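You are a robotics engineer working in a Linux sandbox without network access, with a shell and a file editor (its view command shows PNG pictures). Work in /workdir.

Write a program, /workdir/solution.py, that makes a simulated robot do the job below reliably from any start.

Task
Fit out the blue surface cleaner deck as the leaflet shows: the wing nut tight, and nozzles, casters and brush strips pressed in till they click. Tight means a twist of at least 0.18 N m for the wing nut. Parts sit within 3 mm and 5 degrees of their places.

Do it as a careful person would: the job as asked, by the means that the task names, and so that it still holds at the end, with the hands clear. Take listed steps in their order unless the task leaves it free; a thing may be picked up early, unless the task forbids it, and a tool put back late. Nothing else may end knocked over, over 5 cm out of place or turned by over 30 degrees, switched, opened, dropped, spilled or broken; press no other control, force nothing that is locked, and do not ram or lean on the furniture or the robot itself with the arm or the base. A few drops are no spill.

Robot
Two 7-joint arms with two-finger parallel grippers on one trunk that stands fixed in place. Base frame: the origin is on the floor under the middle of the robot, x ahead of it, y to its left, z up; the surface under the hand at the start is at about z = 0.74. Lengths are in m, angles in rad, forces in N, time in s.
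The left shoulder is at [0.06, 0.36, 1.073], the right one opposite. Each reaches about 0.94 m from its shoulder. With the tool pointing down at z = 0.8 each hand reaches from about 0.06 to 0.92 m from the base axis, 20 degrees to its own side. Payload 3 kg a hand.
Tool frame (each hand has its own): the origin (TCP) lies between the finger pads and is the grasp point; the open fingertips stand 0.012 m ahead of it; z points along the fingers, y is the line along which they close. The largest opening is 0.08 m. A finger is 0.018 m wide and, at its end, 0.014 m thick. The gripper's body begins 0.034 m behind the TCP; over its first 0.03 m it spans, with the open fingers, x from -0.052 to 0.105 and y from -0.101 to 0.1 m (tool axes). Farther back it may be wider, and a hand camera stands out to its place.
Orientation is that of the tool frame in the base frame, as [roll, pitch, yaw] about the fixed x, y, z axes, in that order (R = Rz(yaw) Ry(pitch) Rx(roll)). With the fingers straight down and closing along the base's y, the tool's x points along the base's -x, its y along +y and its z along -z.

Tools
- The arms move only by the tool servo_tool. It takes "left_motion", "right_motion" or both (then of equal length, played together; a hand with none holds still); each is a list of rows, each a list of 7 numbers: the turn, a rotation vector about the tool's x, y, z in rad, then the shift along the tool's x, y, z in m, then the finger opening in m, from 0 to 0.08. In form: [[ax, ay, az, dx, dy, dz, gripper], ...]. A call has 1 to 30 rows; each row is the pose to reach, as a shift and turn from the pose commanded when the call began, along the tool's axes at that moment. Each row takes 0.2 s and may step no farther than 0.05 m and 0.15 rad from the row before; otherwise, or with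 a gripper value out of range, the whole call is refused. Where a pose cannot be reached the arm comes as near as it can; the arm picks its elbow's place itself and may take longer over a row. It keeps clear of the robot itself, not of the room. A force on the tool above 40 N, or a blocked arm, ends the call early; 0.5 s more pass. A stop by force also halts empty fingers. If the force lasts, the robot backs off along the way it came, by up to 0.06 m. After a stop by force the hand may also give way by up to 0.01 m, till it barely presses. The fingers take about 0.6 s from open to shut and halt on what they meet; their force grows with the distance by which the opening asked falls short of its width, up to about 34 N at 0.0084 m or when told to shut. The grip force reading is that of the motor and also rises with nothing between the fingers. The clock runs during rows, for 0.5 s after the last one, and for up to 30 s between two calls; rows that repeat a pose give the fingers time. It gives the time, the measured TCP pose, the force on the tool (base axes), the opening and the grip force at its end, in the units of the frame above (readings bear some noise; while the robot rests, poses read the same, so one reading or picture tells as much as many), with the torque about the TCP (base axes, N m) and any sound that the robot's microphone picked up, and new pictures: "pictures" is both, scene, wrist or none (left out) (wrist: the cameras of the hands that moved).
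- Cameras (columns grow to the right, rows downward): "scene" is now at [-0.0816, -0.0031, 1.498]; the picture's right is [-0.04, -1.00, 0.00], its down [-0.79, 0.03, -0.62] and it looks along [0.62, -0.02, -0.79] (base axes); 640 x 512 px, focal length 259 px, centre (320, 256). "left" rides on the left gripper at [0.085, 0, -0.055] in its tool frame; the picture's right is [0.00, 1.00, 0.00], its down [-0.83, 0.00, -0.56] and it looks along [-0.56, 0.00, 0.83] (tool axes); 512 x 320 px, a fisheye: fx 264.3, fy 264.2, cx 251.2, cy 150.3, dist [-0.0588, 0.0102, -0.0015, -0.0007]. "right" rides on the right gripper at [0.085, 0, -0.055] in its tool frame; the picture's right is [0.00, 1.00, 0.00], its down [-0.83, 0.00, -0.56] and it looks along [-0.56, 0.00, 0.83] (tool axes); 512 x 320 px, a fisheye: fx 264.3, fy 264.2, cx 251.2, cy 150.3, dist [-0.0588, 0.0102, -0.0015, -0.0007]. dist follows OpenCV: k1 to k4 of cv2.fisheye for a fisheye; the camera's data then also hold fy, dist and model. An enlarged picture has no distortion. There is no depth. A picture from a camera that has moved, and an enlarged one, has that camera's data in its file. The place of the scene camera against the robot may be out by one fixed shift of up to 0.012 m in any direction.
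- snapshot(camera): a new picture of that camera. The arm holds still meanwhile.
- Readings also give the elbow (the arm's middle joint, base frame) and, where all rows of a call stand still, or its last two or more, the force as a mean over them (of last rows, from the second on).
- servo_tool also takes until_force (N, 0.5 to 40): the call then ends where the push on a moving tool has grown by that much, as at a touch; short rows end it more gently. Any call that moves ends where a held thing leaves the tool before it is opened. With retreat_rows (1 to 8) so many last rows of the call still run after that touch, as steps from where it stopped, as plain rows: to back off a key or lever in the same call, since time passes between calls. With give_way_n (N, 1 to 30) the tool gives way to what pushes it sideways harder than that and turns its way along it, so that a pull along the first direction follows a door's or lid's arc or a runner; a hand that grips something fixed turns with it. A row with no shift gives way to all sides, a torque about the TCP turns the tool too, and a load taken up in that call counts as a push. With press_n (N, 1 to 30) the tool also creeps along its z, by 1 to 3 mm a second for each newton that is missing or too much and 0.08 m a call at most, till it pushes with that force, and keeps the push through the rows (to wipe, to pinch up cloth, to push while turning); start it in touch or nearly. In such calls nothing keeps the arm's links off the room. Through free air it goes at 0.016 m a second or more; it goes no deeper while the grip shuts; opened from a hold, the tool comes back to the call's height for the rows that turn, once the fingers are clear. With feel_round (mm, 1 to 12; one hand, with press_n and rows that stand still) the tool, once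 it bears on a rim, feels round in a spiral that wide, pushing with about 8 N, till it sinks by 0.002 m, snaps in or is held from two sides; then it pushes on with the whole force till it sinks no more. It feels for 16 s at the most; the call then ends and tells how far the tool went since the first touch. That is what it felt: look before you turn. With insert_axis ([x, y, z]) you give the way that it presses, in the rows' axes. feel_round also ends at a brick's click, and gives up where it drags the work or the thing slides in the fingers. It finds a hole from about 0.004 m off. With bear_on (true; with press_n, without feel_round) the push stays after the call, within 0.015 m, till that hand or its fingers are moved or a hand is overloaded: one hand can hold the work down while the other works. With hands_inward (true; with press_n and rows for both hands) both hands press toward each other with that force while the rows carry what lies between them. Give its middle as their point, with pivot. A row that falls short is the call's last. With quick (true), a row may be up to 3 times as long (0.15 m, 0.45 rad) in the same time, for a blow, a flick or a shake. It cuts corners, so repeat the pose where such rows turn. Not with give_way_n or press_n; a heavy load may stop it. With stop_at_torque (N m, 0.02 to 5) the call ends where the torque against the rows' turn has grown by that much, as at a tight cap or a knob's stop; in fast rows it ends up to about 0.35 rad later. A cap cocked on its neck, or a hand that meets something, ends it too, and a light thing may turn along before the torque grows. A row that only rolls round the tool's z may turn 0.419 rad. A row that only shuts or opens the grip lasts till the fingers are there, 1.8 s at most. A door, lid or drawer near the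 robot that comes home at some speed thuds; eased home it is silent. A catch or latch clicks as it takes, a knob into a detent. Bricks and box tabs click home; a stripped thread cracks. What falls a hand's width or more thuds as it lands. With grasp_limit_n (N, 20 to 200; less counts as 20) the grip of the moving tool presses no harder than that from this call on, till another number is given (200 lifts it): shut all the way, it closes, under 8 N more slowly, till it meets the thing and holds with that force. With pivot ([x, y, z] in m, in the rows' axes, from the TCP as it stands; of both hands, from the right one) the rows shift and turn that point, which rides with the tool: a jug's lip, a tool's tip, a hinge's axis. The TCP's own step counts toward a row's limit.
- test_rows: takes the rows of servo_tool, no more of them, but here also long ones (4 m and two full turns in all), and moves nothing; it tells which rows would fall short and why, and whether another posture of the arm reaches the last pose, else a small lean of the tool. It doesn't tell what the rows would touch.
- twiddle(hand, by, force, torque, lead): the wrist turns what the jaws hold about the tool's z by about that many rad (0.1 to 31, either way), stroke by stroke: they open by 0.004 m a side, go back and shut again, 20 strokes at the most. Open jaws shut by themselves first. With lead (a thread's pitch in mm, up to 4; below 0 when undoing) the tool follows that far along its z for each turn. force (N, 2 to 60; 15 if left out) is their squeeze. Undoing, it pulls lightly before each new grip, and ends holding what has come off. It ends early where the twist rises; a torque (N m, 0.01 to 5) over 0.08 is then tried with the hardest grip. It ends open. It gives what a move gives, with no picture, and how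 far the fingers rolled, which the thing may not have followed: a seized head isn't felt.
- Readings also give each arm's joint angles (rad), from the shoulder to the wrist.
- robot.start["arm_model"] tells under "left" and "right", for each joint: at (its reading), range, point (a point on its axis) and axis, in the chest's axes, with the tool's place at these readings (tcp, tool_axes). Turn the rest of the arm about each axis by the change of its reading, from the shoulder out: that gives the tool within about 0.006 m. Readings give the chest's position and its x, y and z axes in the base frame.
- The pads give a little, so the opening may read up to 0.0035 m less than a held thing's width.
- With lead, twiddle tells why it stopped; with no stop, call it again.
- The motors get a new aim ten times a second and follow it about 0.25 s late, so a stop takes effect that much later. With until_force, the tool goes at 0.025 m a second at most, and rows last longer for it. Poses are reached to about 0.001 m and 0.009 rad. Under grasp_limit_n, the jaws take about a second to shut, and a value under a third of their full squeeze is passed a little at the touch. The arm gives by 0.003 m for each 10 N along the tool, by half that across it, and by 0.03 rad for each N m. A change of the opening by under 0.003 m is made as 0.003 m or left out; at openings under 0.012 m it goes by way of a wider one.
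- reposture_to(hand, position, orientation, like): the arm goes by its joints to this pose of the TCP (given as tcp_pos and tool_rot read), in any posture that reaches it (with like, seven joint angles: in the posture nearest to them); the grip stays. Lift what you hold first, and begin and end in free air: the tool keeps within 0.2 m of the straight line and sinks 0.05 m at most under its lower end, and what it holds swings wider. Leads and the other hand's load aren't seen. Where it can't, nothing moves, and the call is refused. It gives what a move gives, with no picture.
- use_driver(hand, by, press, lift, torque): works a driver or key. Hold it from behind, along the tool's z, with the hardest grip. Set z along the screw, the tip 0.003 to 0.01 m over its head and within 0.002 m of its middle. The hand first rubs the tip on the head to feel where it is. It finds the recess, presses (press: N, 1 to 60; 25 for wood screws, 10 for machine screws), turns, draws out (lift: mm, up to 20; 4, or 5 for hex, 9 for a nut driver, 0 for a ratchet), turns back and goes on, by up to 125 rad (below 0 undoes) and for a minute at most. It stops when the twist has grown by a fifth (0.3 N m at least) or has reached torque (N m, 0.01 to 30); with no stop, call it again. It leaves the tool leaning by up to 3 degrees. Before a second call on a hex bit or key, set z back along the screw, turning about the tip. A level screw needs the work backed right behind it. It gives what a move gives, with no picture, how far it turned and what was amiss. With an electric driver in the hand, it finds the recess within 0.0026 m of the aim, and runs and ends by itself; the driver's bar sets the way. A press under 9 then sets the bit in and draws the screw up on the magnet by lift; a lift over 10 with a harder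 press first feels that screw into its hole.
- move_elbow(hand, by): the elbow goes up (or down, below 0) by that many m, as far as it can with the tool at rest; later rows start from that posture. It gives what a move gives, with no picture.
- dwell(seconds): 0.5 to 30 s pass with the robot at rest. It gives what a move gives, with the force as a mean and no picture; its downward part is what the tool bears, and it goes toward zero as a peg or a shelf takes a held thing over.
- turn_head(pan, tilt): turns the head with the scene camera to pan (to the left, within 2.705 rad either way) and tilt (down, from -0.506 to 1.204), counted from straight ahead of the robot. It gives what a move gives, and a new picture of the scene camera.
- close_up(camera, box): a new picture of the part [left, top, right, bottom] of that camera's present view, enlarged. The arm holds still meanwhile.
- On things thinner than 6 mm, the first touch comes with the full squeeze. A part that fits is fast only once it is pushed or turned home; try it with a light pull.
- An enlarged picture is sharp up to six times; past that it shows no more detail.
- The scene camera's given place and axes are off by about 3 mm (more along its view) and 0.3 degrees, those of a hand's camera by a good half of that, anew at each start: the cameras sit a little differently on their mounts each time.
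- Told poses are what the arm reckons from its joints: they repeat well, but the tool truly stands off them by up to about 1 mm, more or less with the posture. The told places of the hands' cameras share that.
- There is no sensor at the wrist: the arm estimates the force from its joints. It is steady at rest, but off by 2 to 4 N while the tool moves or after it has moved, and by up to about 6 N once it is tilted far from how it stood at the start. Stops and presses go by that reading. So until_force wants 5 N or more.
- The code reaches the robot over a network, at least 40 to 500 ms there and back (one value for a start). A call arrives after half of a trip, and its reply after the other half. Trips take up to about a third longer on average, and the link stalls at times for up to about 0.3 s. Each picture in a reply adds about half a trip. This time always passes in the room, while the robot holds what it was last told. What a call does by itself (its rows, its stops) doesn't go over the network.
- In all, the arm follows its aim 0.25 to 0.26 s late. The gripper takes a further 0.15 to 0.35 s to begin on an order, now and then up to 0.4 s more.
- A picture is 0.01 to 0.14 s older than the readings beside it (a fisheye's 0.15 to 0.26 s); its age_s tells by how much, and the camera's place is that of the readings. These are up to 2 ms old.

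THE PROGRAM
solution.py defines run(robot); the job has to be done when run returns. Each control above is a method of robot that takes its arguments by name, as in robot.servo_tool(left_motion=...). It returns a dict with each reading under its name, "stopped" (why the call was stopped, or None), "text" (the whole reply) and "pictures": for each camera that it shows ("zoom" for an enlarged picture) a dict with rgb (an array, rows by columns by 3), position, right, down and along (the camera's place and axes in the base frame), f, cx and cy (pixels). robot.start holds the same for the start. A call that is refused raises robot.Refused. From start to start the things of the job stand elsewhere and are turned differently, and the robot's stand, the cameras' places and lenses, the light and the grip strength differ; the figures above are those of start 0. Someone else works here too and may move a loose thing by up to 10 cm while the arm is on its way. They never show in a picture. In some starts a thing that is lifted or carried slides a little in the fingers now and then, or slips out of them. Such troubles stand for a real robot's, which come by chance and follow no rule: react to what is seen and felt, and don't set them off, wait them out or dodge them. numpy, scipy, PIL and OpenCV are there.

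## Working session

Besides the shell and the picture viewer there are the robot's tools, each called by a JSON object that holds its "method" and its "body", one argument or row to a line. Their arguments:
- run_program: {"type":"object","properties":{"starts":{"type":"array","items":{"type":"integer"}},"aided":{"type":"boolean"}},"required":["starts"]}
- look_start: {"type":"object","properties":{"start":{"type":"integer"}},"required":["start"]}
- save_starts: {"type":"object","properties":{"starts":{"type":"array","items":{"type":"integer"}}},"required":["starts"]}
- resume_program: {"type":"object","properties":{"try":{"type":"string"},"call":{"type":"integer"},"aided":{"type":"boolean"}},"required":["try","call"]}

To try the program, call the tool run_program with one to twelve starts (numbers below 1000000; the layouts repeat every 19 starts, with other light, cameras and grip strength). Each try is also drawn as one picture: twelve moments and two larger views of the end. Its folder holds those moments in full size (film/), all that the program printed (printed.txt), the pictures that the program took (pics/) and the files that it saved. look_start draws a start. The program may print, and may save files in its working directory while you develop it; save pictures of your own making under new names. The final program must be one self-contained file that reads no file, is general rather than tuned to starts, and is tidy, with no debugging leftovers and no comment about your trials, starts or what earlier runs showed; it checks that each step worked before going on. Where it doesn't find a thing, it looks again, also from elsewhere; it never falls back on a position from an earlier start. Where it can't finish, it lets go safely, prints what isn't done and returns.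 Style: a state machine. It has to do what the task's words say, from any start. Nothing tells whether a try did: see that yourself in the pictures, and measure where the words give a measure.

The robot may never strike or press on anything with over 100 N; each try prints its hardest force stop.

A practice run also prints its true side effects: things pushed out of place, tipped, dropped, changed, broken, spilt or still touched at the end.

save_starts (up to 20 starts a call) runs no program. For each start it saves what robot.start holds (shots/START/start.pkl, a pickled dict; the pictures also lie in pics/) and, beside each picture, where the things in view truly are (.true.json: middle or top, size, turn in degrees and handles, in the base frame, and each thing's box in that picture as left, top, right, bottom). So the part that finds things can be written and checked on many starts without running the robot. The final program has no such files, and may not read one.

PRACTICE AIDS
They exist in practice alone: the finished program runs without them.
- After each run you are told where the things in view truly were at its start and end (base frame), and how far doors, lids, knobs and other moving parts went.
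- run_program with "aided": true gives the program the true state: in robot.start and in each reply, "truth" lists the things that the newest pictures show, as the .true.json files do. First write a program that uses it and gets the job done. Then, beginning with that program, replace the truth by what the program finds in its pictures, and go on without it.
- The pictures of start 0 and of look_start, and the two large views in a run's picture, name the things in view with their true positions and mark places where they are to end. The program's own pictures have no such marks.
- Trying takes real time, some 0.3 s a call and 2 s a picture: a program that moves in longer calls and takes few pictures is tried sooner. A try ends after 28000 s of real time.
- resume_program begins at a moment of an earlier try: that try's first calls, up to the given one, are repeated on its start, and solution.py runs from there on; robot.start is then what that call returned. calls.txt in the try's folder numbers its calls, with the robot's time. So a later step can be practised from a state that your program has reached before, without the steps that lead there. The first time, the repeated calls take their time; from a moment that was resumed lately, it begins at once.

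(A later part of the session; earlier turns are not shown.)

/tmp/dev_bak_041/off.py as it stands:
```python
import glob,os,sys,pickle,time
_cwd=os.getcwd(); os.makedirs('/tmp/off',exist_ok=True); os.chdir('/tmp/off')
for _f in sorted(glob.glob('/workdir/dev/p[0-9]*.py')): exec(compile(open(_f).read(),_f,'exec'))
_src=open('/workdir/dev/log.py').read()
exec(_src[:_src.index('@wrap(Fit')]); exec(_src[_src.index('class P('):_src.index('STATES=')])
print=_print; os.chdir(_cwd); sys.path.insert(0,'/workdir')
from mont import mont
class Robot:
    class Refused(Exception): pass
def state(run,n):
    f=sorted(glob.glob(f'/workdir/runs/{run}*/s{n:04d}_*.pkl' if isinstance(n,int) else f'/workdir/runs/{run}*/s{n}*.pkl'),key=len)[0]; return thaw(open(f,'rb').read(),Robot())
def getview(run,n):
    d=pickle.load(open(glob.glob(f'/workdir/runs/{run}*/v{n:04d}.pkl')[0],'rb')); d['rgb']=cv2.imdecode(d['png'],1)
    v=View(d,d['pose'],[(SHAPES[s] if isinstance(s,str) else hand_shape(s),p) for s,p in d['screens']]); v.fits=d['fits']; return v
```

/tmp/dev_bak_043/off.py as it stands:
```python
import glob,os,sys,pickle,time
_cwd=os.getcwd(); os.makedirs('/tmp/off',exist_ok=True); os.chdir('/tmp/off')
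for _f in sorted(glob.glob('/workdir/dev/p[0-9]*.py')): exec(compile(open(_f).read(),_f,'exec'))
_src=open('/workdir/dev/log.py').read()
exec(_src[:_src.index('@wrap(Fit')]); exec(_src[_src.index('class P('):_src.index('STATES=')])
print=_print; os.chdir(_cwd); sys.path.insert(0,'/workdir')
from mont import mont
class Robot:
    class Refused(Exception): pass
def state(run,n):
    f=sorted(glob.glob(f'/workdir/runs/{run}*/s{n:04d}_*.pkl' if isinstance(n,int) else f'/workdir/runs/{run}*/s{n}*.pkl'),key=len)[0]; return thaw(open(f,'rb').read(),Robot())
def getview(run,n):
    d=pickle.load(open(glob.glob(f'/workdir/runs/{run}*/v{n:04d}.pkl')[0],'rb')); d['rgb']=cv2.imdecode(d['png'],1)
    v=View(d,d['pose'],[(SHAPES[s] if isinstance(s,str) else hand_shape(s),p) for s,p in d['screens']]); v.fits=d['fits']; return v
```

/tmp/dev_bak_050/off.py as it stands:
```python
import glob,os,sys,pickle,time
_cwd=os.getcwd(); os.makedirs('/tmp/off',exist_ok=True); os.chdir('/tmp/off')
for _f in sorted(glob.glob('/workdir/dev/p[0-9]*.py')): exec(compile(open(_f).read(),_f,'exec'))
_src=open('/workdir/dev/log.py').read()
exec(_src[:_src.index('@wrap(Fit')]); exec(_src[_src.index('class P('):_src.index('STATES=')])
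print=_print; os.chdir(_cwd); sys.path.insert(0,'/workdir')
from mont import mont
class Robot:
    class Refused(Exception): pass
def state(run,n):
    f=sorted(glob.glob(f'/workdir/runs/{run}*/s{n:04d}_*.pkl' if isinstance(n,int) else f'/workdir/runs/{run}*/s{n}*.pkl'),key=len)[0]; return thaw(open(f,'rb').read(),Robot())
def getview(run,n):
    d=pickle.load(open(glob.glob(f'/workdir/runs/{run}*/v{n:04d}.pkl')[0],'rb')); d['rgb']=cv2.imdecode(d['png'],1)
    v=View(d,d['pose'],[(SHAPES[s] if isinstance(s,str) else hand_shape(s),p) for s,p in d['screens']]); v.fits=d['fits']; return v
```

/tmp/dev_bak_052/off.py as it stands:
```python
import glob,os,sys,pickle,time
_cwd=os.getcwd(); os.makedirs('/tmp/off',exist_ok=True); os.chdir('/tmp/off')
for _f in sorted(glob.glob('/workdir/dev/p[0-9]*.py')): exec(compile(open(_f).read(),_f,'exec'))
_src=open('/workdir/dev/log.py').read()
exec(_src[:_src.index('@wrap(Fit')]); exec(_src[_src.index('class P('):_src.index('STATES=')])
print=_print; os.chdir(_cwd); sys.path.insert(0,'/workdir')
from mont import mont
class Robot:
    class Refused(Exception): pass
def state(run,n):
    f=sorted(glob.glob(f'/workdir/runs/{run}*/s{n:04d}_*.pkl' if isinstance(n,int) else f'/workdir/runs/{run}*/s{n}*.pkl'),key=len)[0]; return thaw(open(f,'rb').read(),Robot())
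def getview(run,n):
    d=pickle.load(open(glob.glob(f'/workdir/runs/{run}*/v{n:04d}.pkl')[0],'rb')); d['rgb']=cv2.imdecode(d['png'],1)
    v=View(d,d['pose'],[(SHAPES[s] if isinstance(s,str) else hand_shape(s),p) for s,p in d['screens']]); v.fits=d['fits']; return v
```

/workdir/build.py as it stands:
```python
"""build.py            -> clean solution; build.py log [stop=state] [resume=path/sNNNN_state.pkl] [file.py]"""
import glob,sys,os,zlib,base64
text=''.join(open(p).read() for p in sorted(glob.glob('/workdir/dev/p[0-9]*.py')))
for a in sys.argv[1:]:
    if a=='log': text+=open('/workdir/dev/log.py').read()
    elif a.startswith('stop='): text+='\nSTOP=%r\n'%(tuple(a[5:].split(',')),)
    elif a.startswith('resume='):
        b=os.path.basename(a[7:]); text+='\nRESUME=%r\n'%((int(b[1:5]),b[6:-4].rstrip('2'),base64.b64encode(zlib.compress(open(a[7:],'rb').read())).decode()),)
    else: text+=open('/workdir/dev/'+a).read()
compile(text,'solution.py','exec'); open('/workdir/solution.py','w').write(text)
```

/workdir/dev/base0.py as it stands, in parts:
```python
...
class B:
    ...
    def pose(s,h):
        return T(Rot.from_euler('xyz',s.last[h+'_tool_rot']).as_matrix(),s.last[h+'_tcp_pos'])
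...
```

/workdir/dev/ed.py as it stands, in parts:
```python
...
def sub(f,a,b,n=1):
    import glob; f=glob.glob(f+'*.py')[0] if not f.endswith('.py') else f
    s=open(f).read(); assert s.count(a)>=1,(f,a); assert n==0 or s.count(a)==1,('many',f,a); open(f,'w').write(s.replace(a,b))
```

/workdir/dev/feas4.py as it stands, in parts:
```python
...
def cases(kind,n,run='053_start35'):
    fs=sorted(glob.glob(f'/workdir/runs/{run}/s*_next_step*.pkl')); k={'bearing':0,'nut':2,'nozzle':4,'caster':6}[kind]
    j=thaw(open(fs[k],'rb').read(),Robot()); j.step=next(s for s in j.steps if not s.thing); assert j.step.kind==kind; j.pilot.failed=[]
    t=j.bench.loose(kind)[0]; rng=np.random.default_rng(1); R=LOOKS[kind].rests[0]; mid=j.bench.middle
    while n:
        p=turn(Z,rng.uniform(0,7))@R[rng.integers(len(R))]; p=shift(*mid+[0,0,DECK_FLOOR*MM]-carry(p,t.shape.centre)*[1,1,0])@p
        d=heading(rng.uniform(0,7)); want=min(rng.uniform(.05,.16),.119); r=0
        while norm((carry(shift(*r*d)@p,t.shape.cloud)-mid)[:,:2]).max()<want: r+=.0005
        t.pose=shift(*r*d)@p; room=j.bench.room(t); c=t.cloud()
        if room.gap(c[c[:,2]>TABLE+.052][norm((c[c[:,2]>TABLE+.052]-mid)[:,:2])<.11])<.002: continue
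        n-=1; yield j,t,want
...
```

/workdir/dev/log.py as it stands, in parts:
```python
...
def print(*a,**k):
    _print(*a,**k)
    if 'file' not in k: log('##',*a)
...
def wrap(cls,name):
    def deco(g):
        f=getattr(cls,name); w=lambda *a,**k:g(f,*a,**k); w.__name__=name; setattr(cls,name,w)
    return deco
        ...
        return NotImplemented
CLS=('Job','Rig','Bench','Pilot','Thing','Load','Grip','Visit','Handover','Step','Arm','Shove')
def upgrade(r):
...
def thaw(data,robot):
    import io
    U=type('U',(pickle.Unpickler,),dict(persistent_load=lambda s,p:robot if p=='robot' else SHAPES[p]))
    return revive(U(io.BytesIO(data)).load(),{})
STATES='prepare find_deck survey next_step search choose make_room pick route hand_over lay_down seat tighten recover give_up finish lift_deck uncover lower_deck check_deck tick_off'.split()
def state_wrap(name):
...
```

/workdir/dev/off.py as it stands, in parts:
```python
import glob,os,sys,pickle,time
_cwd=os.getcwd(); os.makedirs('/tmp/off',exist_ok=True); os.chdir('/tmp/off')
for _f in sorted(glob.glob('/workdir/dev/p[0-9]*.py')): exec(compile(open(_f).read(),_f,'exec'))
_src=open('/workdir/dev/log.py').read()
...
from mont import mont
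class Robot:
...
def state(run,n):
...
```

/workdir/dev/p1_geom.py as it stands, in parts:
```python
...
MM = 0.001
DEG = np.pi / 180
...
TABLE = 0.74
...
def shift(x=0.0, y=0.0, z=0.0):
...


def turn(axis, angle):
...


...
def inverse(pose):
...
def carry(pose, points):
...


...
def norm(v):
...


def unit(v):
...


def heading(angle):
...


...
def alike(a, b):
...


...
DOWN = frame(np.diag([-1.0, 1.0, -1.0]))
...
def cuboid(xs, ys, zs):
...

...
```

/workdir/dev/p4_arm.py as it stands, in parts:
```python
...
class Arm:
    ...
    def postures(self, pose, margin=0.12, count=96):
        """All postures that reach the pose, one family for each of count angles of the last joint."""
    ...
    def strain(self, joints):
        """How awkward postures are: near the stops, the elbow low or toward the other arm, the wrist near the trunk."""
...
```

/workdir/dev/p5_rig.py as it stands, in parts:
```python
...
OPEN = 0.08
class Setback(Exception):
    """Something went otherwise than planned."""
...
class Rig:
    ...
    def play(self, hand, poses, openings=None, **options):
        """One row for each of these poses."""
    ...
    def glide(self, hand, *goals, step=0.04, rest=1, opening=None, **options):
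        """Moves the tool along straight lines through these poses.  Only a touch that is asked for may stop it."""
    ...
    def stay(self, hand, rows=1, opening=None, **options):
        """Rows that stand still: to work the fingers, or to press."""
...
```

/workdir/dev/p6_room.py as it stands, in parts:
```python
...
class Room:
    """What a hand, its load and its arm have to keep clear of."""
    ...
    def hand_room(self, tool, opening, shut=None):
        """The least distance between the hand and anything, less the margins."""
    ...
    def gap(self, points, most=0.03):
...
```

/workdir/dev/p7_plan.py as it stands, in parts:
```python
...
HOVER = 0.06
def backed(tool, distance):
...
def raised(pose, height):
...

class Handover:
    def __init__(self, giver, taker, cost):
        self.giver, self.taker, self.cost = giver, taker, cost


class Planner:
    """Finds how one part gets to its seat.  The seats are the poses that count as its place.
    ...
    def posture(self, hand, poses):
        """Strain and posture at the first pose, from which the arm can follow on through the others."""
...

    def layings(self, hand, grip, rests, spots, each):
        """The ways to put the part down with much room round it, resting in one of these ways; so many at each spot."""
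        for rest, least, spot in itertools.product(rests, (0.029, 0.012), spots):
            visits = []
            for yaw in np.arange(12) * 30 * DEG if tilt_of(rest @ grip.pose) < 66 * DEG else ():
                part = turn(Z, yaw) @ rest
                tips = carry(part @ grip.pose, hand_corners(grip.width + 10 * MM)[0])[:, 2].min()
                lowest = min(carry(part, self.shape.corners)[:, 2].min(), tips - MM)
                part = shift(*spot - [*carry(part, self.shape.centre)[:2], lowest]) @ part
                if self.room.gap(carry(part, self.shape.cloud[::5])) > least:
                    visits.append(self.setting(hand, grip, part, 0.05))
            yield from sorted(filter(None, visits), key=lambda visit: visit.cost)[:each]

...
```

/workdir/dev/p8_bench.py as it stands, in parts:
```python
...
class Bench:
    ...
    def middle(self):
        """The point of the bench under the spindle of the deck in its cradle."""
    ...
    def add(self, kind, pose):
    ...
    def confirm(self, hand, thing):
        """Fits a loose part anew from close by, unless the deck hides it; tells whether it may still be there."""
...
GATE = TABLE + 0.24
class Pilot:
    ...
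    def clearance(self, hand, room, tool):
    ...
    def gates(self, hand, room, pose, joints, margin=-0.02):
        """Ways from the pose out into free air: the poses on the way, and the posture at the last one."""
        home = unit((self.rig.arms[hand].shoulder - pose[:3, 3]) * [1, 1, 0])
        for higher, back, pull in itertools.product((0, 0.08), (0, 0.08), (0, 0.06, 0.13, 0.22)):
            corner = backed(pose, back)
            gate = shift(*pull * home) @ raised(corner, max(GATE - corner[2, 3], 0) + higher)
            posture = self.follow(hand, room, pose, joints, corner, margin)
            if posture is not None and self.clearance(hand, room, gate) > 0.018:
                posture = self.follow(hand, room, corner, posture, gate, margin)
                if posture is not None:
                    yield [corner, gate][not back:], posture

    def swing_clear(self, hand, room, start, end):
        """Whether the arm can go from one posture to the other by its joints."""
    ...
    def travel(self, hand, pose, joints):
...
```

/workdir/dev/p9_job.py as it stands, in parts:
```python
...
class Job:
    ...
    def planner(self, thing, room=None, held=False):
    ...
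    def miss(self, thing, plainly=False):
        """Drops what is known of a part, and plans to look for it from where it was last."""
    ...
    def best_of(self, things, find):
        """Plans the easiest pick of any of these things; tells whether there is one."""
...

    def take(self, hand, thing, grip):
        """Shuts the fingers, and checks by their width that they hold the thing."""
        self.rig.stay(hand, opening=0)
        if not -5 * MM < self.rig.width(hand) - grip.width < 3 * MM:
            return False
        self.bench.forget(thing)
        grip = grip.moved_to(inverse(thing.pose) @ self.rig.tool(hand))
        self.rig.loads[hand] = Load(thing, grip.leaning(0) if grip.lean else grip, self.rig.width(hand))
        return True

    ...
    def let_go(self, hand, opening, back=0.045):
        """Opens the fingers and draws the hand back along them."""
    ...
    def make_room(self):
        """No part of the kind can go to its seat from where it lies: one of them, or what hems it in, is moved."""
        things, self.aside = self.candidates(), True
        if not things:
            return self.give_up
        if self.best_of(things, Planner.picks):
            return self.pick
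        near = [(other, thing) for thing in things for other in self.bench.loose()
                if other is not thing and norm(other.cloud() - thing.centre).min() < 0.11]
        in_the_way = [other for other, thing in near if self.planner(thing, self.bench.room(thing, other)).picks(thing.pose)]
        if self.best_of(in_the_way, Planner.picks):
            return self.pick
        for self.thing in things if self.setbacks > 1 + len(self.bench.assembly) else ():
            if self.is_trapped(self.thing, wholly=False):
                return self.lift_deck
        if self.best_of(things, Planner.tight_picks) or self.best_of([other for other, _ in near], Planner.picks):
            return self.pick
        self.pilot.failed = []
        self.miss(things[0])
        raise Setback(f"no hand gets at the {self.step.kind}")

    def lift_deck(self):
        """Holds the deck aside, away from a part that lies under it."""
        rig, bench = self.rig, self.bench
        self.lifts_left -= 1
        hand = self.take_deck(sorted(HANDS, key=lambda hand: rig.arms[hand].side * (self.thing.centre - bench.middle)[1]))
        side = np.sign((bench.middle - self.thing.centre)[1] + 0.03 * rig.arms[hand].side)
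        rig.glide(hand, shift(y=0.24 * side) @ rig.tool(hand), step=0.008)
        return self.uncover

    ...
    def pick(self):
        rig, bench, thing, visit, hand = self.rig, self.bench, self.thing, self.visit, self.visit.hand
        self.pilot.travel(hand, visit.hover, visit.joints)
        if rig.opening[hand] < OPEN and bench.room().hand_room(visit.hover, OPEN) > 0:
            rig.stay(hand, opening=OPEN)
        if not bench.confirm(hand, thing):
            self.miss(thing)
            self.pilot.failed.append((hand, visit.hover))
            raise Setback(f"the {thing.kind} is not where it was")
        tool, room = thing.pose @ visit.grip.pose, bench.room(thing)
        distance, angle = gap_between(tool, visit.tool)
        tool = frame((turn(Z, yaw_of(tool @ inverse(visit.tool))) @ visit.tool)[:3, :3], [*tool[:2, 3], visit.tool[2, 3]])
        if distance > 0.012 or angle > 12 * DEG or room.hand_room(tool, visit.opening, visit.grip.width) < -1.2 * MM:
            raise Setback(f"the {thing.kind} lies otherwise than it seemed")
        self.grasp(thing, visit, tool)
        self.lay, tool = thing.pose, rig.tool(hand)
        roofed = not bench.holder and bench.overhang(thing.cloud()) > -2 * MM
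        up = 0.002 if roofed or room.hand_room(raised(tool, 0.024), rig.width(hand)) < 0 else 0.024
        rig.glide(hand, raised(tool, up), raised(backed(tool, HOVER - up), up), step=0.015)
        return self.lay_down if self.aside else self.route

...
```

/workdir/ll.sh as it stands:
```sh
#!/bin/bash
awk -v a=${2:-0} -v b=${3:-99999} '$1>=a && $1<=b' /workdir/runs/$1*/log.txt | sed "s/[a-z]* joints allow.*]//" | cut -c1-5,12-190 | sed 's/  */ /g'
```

```bash
cd /workdir; python - <<'E'
s=open('dev/feas4.py').read()
s=s.replace("""k={'bearing':0,'nut':2,'nozzle':4,'caster':6}[kind]
    j=thaw(open(fs[k],'rb').read(),Robot()); j.step=next(s for s in j.steps if not s.thing); assert j.step.kind==kind; j.pilot.failed=[]""","""
    for f in fs:
        j=thaw(open(f,'rb').read(),Robot()); j.step=next(s for s in j.steps if not s.thing); j.pilot.failed=[]
        if j.step.kind==kind: break""")
open('dev/feas4.py','w').write(s)
E
python dev/feas4.py nut; sed -n 150,245p dev/p1_geom.py
```

```text
nut tt--p--pptt-ttp-p---ptttptp---
    return lines


def moved(pose, lines):
    return [np.vstack([carry(pose, rows[:2]), rows[2:] @ pose[:3, :3].T]) for rows in lines]


class Solid:
    """A convex piece of a thing.  Drawn pieces give edges to fit; painted ones bear the thing's colour."""

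    def __init__(self, corners, painted=False, drawn=True, hides=True):
        self.hull = ConvexHull(np.asarray(corners, float) * MM)
        self.corners = self.hull.points[self.hull.vertices]
        self.planes = np.unique(np.round(self.hull.equations, 7), axis=0)
        self.painted, self.drawn, self.hides = painted, drawn, hides

    def holds(self, points, depth):
        return (points @ self.planes[:, :3].T + self.planes[:, 3]).max(axis=1) < -depth

    def edges(self):
        hull = self.hull
        for i, neighbours in enumerate(hull.neighbors):
            for k, j in enumerate(neighbours):
                a, b = hull.equations[i, :3], hull.equations[j, :3]
                if i < j and a @ b < 0.9999:
                    p, q = hull.points[np.delete(hull.simplices[i], k)]
                    yield p, q, a, b

    def skin(self, spacing):
        points = []
        for a, b, c in self.hull.points[self.hull.simplices]:
            n = int(max(norm(b - a), norm(c - a), norm(c - b)) / spacing) + 1
            i, j = np.nonzero(np.add.outer(np.arange(n + 1), np.arange(n + 1)) <= n)
            points.append(a + np.outer(i / n, b - a) + np.outer(j / n, c - a))
        return np.concatenate(points)

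    def blocks(self, points, eye):
        """Which points this solid hides from the eye."""
        height = points @ self.planes[:, :3].T + self.planes[:, 3] + 0.15 * MM
        climb = (eye @ self.planes[:, :3].T + self.planes[:, 3]) - height
        with np.errstate(divide="ignore", invalid="ignore"):
            crossing = -height / climb
        enter = np.where(climb < 0, crossing, 0).max(axis=1)
        leave = np.where(climb > 0, crossing, 1).min(axis=1)
        return np.maximum(enter, 0) < np.minimum(leave, 1)


class Screen:
    """Solids that hide what lies behind them."""

    def __init__(self, solids):
        self.solids, self.hiders = solids, [solid for solid in solids if solid.hides]
        self.middles = np.array([solid.corners.mean(axis=0) for solid in self.hiders]).reshape(-1, 3)
        self.radii = np.array([norm(solid.corners - middle).max() for solid, middle in zip(self.hiders, self.middles)])

    def hidden(self, points, eye):
        blocked, ahead = np.zeros(len(points), bool), self.middles - eye
        crossed = np.sum(ahead ** 2, axis=1) - (unit(points - eye) @ ahead.T) ** 2 < self.radii ** 2
        for solid, near in zip(self.hiders, crossed.T):
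            if near.any():
                blocked[near] |= solid.blocks(points[near], eye)
        return blocked


class Shape(Screen):
    """A rigid thing: convex solids, further lines that show on it, a cloud of surface points and spots of paint."""

    def __init__(self, solids, lines=(), step=1.0, spacing=2.5, bulk=None, paint=()):
        super().__init__(solids)
        edges = [(p, q, a, b, np.zeros(3), a @ b < 0.93) for s in solids if s.drawn for p, q, a, b in s.edges()]
        edges += [(p * MM, q * MM, n, n, dark, True) for p, q, n, dark in lines]
        rows = []
        for p, q, a, b, dark, crease in edges:
            count = max(1, round(norm(q - p) / (step * MM)))
            for share in (np.arange(count) + 0.5) / count:
                rows.append([*(p + share * (q - p)), *unit(q - p), *a, *b, *dark, crease, norm(q - p) / count])
        rows = np.array(rows).reshape(-1, 17)
        for solid in self.hiders:
            rows = rows[~solid.holds(rows[:, :3], 0.2 * MM)]
        self.points, self.along, self.face_a, self.face_b, self.dark = np.split(rows[:, :15], 5, axis=1)
        self.crease, self.weight = rows[:, 15] > 0, rows[:, 16] / (step * MM)
        bulk = bulk or solids
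        self.corners = np.concatenate([s.corners for s in bulk])
        self.cloud = thin_out(np.concatenate([s.skin(spacing * MM * 0.7) for s in bulk]), spacing * MM)
        self.centre = (self.corners.min(axis=0) + self.corners.max(axis=0)) / 2
        self.radius = norm(self.corners - self.centre).max()
        paint = [np.reshape(paint, (-1, 3)) * MM] + [s.skin(self.radius / 16) for s in solids if s.painted]
        self.paint = thin_out(np.concatenate(paint), self.radius / 12)
        self.paint = self.paint[::len(self.paint) // 250 + 1]

    def visible(self, eye):
        """Numbers of the edge samples that show from an eye in the shape's own frame."""
        sight = eye - self.points
        a, b = np.sum(sight * self.face_a, axis=1) > 0, np.sum(sight * self.face_b, axis=1) > 0
        shown = np.nonzero((a != b) | (a & self.crease))[0]
        return shown[~self.hidden(self.points[shown], eye)]
```

```bash
cd /workdir/dev; python - <<'E'
from ed import *
sub('p7','''class Handover:
''','''class Drag:
    """A hand's shut fingertips on a part: its pose there, the way it draws, and the posture in which it hovers."""

    def __init__(self, hand, tool, way, joints, cost):
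        self.hand, self.tool, self.way, self.joints, self.cost = hand, tool, way, joints, cost
        self.hover = raised(tool, HOVER)


class Handover:
''')
sub('p7','''    def layings(self''','''    def drags(self, part):
        """Ways to draw a small part out of a tight place by pressing on its top."""
        cloud, drags = carry(part, self.shape.cloud), []
        walls = Room(TABLE, [self.room.cloud[self.room.cloud[:, 2] > cloud[:, 2].min() + 4 * MM]])
        top = cloud[cloud[:, 2] > cloud[:, 2].max() - 1.5 * MM].mean(axis=0)
        for way in (0.035 * heading(k * 22.5 * DEG) for k in range(16) if self.shape.radius < 0.06):
            gaps = [walls.gap(cloud + share * way, 0.04) for share in np.linspace(0, 1, 8)]
            if min(gaps) < min(gaps[0], 3 * MM) - MM or gaps[-1] < gaps[0] + 0.01:
                continue
            for ahead, yaw in itertools.product((0, 0.12, 0.22), np.arange(12) * 30 * DEG):
                tool = shift(*top + ahead * way + 0.013 * Z) @ turn(Z, yaw) @ DOWN
                poses = [raised(tool, HOVER), tool, shift(*way / 2) @ tool, shift(*way) @ tool]
                room = min(self.room.hand_room(pose, 0) for pose in poses)
                for hand in self.hands if room > MM else ():
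                    found = self.posture(hand, poses)
                    if found:
                        drags.append(Drag(hand, tool, way, found[1], found[0] - 100 * (gaps[-1] + min(room, 4 * MM)) + ahead))
        return drags

    def layings(self''')
sub('p9','''        if self.best_of(things, Planner.tight_picks) or self.best_of([other for other, _ in near], Planner.picks):
            return self.pick
''','''        ways = [(Planner.tight_picks, self.pick), (Planner.drags, self.drag)]
        for find, state in ways[::-1] if self.setbacks % 3 == 2 else ways:
            if self.best_of(things, find):
                return state
        if self.best_of([other for other, _ in near], Planner.picks):
            return self.pick
''')
sub('p9','''    def lift_deck(self):''','''    def drag(self):
        """Draws a part that no grip gets at into the open."""
        rig, thing, drag, hand = self.rig, self.thing, self.visit, self.visit.hand
        before = thing.centre
        self.approach(thing, drag)
        if norm(thing.centre - before) > 5 * MM:
            raise Setback(f"the {thing.kind} lies otherwise than it seemed")
        rig.stay(hand, opening=0)
        rig.glide(hand, raised(drag.tool, 0.012))
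        rig.glide(hand, raised(drag.tool, -5 * MM), step=0.002, until_force=6)
        rig.play(hand, [shift(*share * drag.way) @ rig.tool(hand) for share in np.linspace(0, 1, 16)], press_n=6)
        self.let_go(hand, 0, HOVER)
        self.miss(thing, plainly=True)
        self.setbacks += 1
        return self.choose

    def lift_deck(self):''')
sub('p9','''        self.pilot.travel(hand, visit.hover, visit.joints)
        if rig.opening[hand] < OPEN and bench.room().hand_room(visit.hover, OPEN) > 0:
            rig.stay(hand, opening=OPEN)
        if not bench.confirm(hand, thing):
            self.miss(thing)
            self.pilot.failed.append((hand, visit.hover))
            raise Setback(f"the {thing.kind} is not where it was")
        tool, room''','''        self.approach(thing, visit)
        tool, room''')
sub('p9','''    def take(self, hand, thing, grip):''','''    def approach(self, thing, visit):
        """Hovers over a loose part, and checks that it is still there."""
        self.pilot.travel(visit.hand, visit.hover, visit.joints)
        if self.rig.opening[visit.hand] < OPEN and self.bench.room().hand_room(visit.hover, OPEN) > 0:
            self.rig.stay(visit.hand, opening=OPEN)
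        if not self.bench.confirm(visit.hand, thing):
            self.miss(thing)
            self.pilot.failed.append((visit.hand, visit.hover))
            raise Setback(f"the {thing.kind} is not where it was")

    def take(self, hand, thing, grip):''')
sub('p8','''        """Ways from the pose out into free air: the poses on the way, and the posture at the last one."""
        home = unit((self.rig.arms[hand].shoulder - pose[:3, 3]) * [1, 1, 0])
        for higher, back, pull in itertools.product((0, 0.08), (0, 0.08), (0, 0.06, 0.13, 0.22)):
            corner = backed(pose, back)
            gate''','''        """Ways from the pose out into free air: the poses on the way, and the posture at the last one.

        A load is not held high near the bench's front edge, if there is a way in from it.
        """
        home = unit((self.rig.arms[hand].shoulder - pose[:3, 3]) * [1, 1, 0])
        ways = [(higher, backed(pose, back), pull)
                for higher, back, pull in itertools.product((0, 0.08), (0, 0.08), (0, 0.06, 0.13, 0.22))]
        inward = self.bench.middle[0] - 0.05 - pose[0, 3] if hand in self.rig.loads else 0
        if inward > 0.03 and pose[2, 3] < GATE - 0.1:
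            ways[:0] = [(0, shift(inward, 0, up) @ pose, 0) for up in (0.02, 0.06, 0.1)]
        for higher, corner, pull in ways:
            gate''')
sub('p8','''yield [corner, gate][not back:], posture''','''yield [corner, gate][alike(corner, pose):], posture''')
sub('log','STATES=\'prepare','STATES=\'drag prepare')
sub('log',"'Arm','Shove')","'Arm','Drag')")
E
grep -n -A4 "def alike" p*.py; cat ed.py; cd /workdir; (python dev/feas4.py nut & python dev/feas4.py nozzle caster; wait)
```

```text
p1_geom.py:102:def alike(a, b):
p1_geom.py-103-    distance, angle = gap_between(a, b)
p1_geom.py-104-    return distance < 0.012 and angle < 10 * DEG
p1_geom.py-105-
p1_geom.py-106-
import os; os.chdir('/workdir/dev')
def sub(f,a,b,n=1):
    import glob; f=glob.glob(f+'*.py')[0] if not f.endswith('.py') else f
    s=open(f).read(); assert s.count(a)>=1,(f,a); assert n==0 or s.count(a)==1,('many',f,a); open(f,'w').write(s.replace(a,b))
nozzle ptptptdtdttdpddptdtptpdppppdpt
nut tt-dpddpptt-ttpdpdddptttptp---
caster ttdtpptpptpppptttdptdpttttpptp
```

```bash
cd /workdir; cat > /tmp/f.py <<'E'
__name__='x'; exec(open('/workdir/dev/feas4.py').read())
for k,(j,t,want) in enumerate(cases('nut',30)):
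    if k not in (2,11,27,28,29): continue
    P=j.planner(t); cloud=t.cloud(); walls=Room(TABLE,[P.room.cloud[P.room.cloud[:,2]>cloud[:,2].min()+4*MM]])
    top=cloud[cloud[:,2]>cloud[:,2].max()-1.5*MM].mean(axis=0)
    print(k,((t.centre-j.bench.middle)/MM).round(),'top',((top-t.centre)/MM).round(),'r top %.0f'%(norm((top-j.bench.middle)[:2])/MM),[round(walls.gap(cloud+.035*heading(a*22.5*DEG),.04)/MM) for a in range(16)],round(walls.gap(cloud)/MM,1))
    print('   ',[round(P.room.hand_room(shift(*top+.013*Z)@turn(Z,y*30*DEG)@DOWN,0)/MM) for y in range(12)])
E
python /tmp/f.py
```

```text
2 [103.  20.  53.] top [ 6. -3.  7.] r top 111 [1, 1, 0, 1, 0, 2, 16, 27, 32, 32, 24, 11, 0, 0, 1, 0] 0.4
    [-4, -5, -6, -7, -7, -6, -4, -5, -6, -7, -7, -6]
11 [ -23. -103.   53.] top [ 2. -4.  7.] r top 109 [4, 1, 1, 4, 9, 18, 11, 0, 0, 0, 0, 0, 0, 0, 1, 0] 0.5
    [-6, -4, -3, -3, -5, -6, -6, -4, -3, -3, -5, -6]
27 [79. 73. 53.] top [ 7. -2.  7.] r top 111 [0, 1, 0, 0, 0, 0, 0, 10, 22, 26, 32, 28, 17, 5, 1, 0] 0.8
    [-4, -4, -6, -7, -8, -7, -4, -4, -6, -7, -8, -7]
28 [-11. -80.  53.] top [2. 4. 7.] r top 77 [7, 7, 7, 3, 3, 10, 17, 22, 14, 4, 1, 0, 0, 0, 1, 3] 3.4
    [-8, -8, -7, -6, -6, -8, -8, -8, -7, -6, -6, -8]
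29 [ -30. -103.   53.] top [8. 0. 7.] r top 105 [3, 1, 1, 3, 8, 20, 9, 0, 1, 0, 0, 1, 0, 1, 1, 0] 0.5
    [-3, -3, -2, -2, -3, -3, -3, -3, -2, -2, -3, -3]
```

```bash
cd /workdir/dev; python - <<'E'
from ed import *
s=open('p7_plan.py').read(); a=s.index('    def drags(self'); b=s.index('    def layings(self')
s=s[:a]+'''    def touches(self, part):
        """Poses in which the shut fingertips rest on top of the part, with their costs, best first."""
        cloud, centre, found = carry(part, self.shape.cloud), carry(part, self.shape.centre), []
        steps = np.arange(-4, 5) * 4 * MM
        for offset, yaw in itertools.product(cuboid(steps, steps, (0,)), np.arange(12) * 30 * DEG):
            tool = shift(*centre + offset) @ turn(Z, yaw) @ DOWN
            beyond = (np.abs(carry(inverse(tool), cloud)[:, :2]) - [9 * MM, 13 * MM]).max(axis=1)
            top = cloud[beyond < -2.5 * MM, 2].max(initial=0)
            if top > max(cloud[beyond < MM, 2].max(initial=0) - 1.5 * MM, centre[2]):
                tool = raised(tool, top + 0.013 - centre[2])
                room = self.room.hand_room(tool, 0)
                if room > 0:
                    found.append((100 * (norm(offset) + cloud[:, 2].max() - top - 3 * min(room, 3 * MM)), tool))
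        return sorted(found, key=lambda touch: touch[0])

    def drags(self, part):
        """Ways to draw a small part out of a tight place by pressing on its top."""
        if self.shape.radius > 0.06:
            return []
        cloud, touches, drags = carry(part, self.shape.cloud), self.touches(part)[:24], []
        walls = Room(TABLE, [self.room.cloud[self.room.cloud[:, 2] > cloud[:, 2].min() + 4 * MM]])
        for way in (0.035 * heading(k * 22.5 * DEG) for k in range(16)):
            gaps = [walls.gap(cloud + share * way, 0.04) for share in np.linspace(0, 1, 8)]
            opens = min(gaps) > min(gaps[0], 3 * MM) - MM and gaps[-1] > gaps[0] + 0.01
            for (cost, tool), hand in itertools.product(touches, self.hands) if opens else ():
                poses = [raised(tool, HOVER), tool, shift(*way / 2) @ tool, shift(*way) @ tool]
                found = all(self.room.hand_room(pose, 0) > 0 for pose in poses) and self.posture(hand, poses)
                if found:
                    drags.append(Drag(hand, tool, way, found[1], cost + found[0] - 100 * gaps[-1]))
        return drags

'''+s[b:]
open('p7_plan.py','w').write(s)
E
cd /workdir; (time python dev/feas4.py nut & python dev/feas4.py nozzle caster; wait)
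```

```text
nozzle ptptptdtdttdpddptdtptpdppppdpt
nut ttddpddppttdttpdpdddptttptpddd
caster ttdtpptpptpppptttdptdpttttpptp
real	4m58.291s
user	4m56.245s
sys	0m0.052s
```

```bash
cd /workdir; ls runs/053_start34/s0158*; python build.py log stop=tighten resume=runs/053_start34/s0158_make_room.pkl
```

```text
runs/053_start34/s0158_choose.pkl
runs/053_start34/s0158_make_room.pkl
runs/053_start34/s0158_pick.pkl
```

{"method": "resume_program", "body": {
  "try": "053_start34",
  "call": 158
}}

```text
start 34: the program ran to its end; ended at 427 s after 14 calls; force stops 0; side effects: none; picture: runs/054_start34/film.png
truly, at the start (base frame, m): ball bearing middle [0.389, -0.043, 0.744], turned -73.0 degrees; spray bar middle [0.469, -0.504, 0.749], turned 125.0 degrees; wing nut middle [0.741, -0.189, 0.747], turned -111.0 degrees; cleaner nozzle middle [0.383, -0.338, 0.75], turned 37.0 degrees; cleaner nozzle middle [0.387, -0.124, 0.75], turned 132.0 degrees; stem caster middle [0.445, -0.195, 0.753], turned -123.0 degrees; stem caster middle [0.781, -0.311, 0.753], turned 74.0 degrees; stem caster middle [0.424, -0.254, 0.753], turned -155.0 degrees; stem caster middle [0.61, -0.393, 0.753], turned -22.0 degrees; brush strip middle [0.559, 0.168, 0.758], turned -8.0 degrees; brush strip middle [0.56, 0.238, 0.758], turned 0.0 degrees; brush strip middle [0.56, 0.288, 0.758], turned 0.0 degrees; brush strip middle [0.644, 0.41, 0.758], turned 5.0 degrees; parts block middle [0.595, -0.275, 0.751], turned -90.0 degrees; cleaner deck middle [0.565, -0.02, 0.79], turned -90.0 degrees; leaflet middle [0.908, -0.036, 0.873], turned -97.0 degrees
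truly, at the end (base frame, m): ball bearing middle [0.565, -0.02, 0.796], turned 77.0 degrees; spray bar middle [0.565, -0.019, 0.81], turned -90.0 degrees; wing nut middle [0.51, -0.051, 0.793], turned 97.0 degrees; cleaner nozzle middle [0.383, -0.338, 0.75], turned 37.0 degrees; cleaner nozzle middle [0.387, -0.124, 0.75], turned 132.0 degrees; stem caster middle [0.445, -0.195, 0.753], turned -123.0 degrees; stem caster middle [0.781, -0.311, 0.753], turned 74.0 degrees; stem caster middle [0.424, -0.254, 0.753], turned -155.0 degrees; stem caster middle [0.61, -0.393, 0.753], turned -22.0 degrees; brush strip middle [0.559, 0.168, 0.758], turned -8.0 degrees; brush strip middle [0.56, 0.238, 0.758], turned 0.0 degrees; brush strip middle [0.56, 0.288, 0.758], turned 0.0 degrees; brush strip middle [0.644, 0.41, 0.758], turned 5.0 degrees; cleaner deck middle [0.565, -0.02, 0.79], turned -90.0 degrees; parts block middle [0.595, -0.275, 0.751], turned -90.0 degrees; pressure knob middle [0.59, 0.68, 0.825], turned -90.0 degrees
CRASH TypeError('slice indices must be integers or None or have an __index__ method') [('park', 2036), ('go', 2016), ('gates', 1975)] yield [corner, gate][alike(corner, pose):], posture
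```

```bash
cd /workdir/dev; python - <<'E'
from ed import *
sub('p8','yield [corner, gate][alike(corner, pose):], posture','yield [gate] if corner is pose or alike(corner, pose) else [corner, gate], posture')
sub('p8','[gate] if corner is pose or alike','[gate] if alike')
E
cat > x_fall.py <<'E'
# development only: drops parts on purpose and lets the normal states recover
DONE=set(); WHICH=(0,1,2,3,4,5,7,9,11)
@wrap(Job,'route')
def _(f,s):
    key=s.steps.index(s.step); rig=s.rig
    if key in DONE or key not in WHICH or s.bench.holder: return f(s)
    DONE.add(key); h=s.hand; mid=s.bench.middle; rng=np.random.default_rng([key,int(1e6*abs(rig.mount['left'][0,3]))])
    for k in range(200):
        at=mid+(rng.uniform(.03,.12)*heading(rng.uniform(0,7)) if rng.random()<.6 else np.array([rng.uniform(-.05,.15),rng.uniform(-.35,.35),0]))+.24*Z
        T=shift(*at)@turn(Z,rng.uniform(0,7))@turn(Y,rng.uniform(-.4,.4))@DOWN; J=rig.arms[h].postures(T)
        if len(J) and rig.arms[h].strain(J).min()<.5 and s.pilot.clearance(h,s.pilot.room(h),T)>.02: break
    s.pilot.travel(h,T,J[rig.arms[h].strain(J).argmin()]); print('DROP',s.step.kind,(at-mid).round(2)[:2])
    rig.stay(h,3,opening=OPEN); rig.stay(h,opening=0)
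    return f(s)
E
cd ..; ./ll.sh 054 158 175 | cut -c1-150 | grep -v view; python build.py log x_fall.py
```

```text
 158 == make_room
 158 == drag
 159 servo r dt 23.4 [0.4853, -0.0761, 0.8732] F [0.3, 0.1, -0.7] Tz -0.04 w 0.0796 j7 0.113 
 161 servo r dt 2.6 [0.4854, -0.0763, 0.8732] F [0.4, 0.0, -0.7] Tz -0.05 w 0.0 j7 0.112 
 162 servo r dt 1.4 [0.4856, -0.0772, 0.8249] F [0.2, -0.5, 0.6] Tz -0.09 w 0.0 j7 0.145 
 163 servo r {'until_force': 6} dt 2.5 [0.4863, -0.0775, 0.8129] F [0.6, -0.7, 1.3] Tz 0.13 w 0.0 j7 0.161 stopped in row 9 (right hand): the force on
 164 servo r {'press_n': 6} dt 3.9 [0.5114, -0.0532, 0.8129] F [-1.7, -3.9, 6.9] Tz 0.08 w 0.0 j7 0.173 
 165 servo r dt 1.0 [0.5115, -0.053, 0.8129] F [-1.3, -3.3, 6.7] Tz 0.1 w 0.0 j7 0.173 
 166 servo r dt 1.7 [0.5114, -0.0531, 0.8702] F [0.5, -0.2, -1.1] Tz 0.06 w 0.0 j7 0.143 
 167 servo r dt 1.4 [0.5115, -0.0526, 0.8727] F [0.1, -0.1, -1.3] Tz -0.03 w 0.0 j7 0.143 
 167 - nut [ 0.487 -0.076 0.793]
 167 == choose
 167 == search
 168 servo r dt 2.6 [0.524, -0.0756, 0.9755] F [-0.8, -0.1, -1.7] Tz 0.11 w 0.0 j7 0.424 
 169 servo r dt 1.8 [0.524, -0.0756, 0.9753] F [-0.7, -0.1, -1.6] Tz 0.09 w 0.0798 j7 0.422 
 169 aim [-0.08 -0.06 0.02] right
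 172 + nut [ 0.511 -0.051 0.793] yaw 97 z [-0.3 -1. -0. ]
 172 == choose
 172 == make_room
 172 == pick nut left tilt 0 cost 1.5 at [0.512, -0.052, 0.803] spot [0.0, 0.0, 7.0] w 15 aside
 172 Traceback (most recent call last):
```

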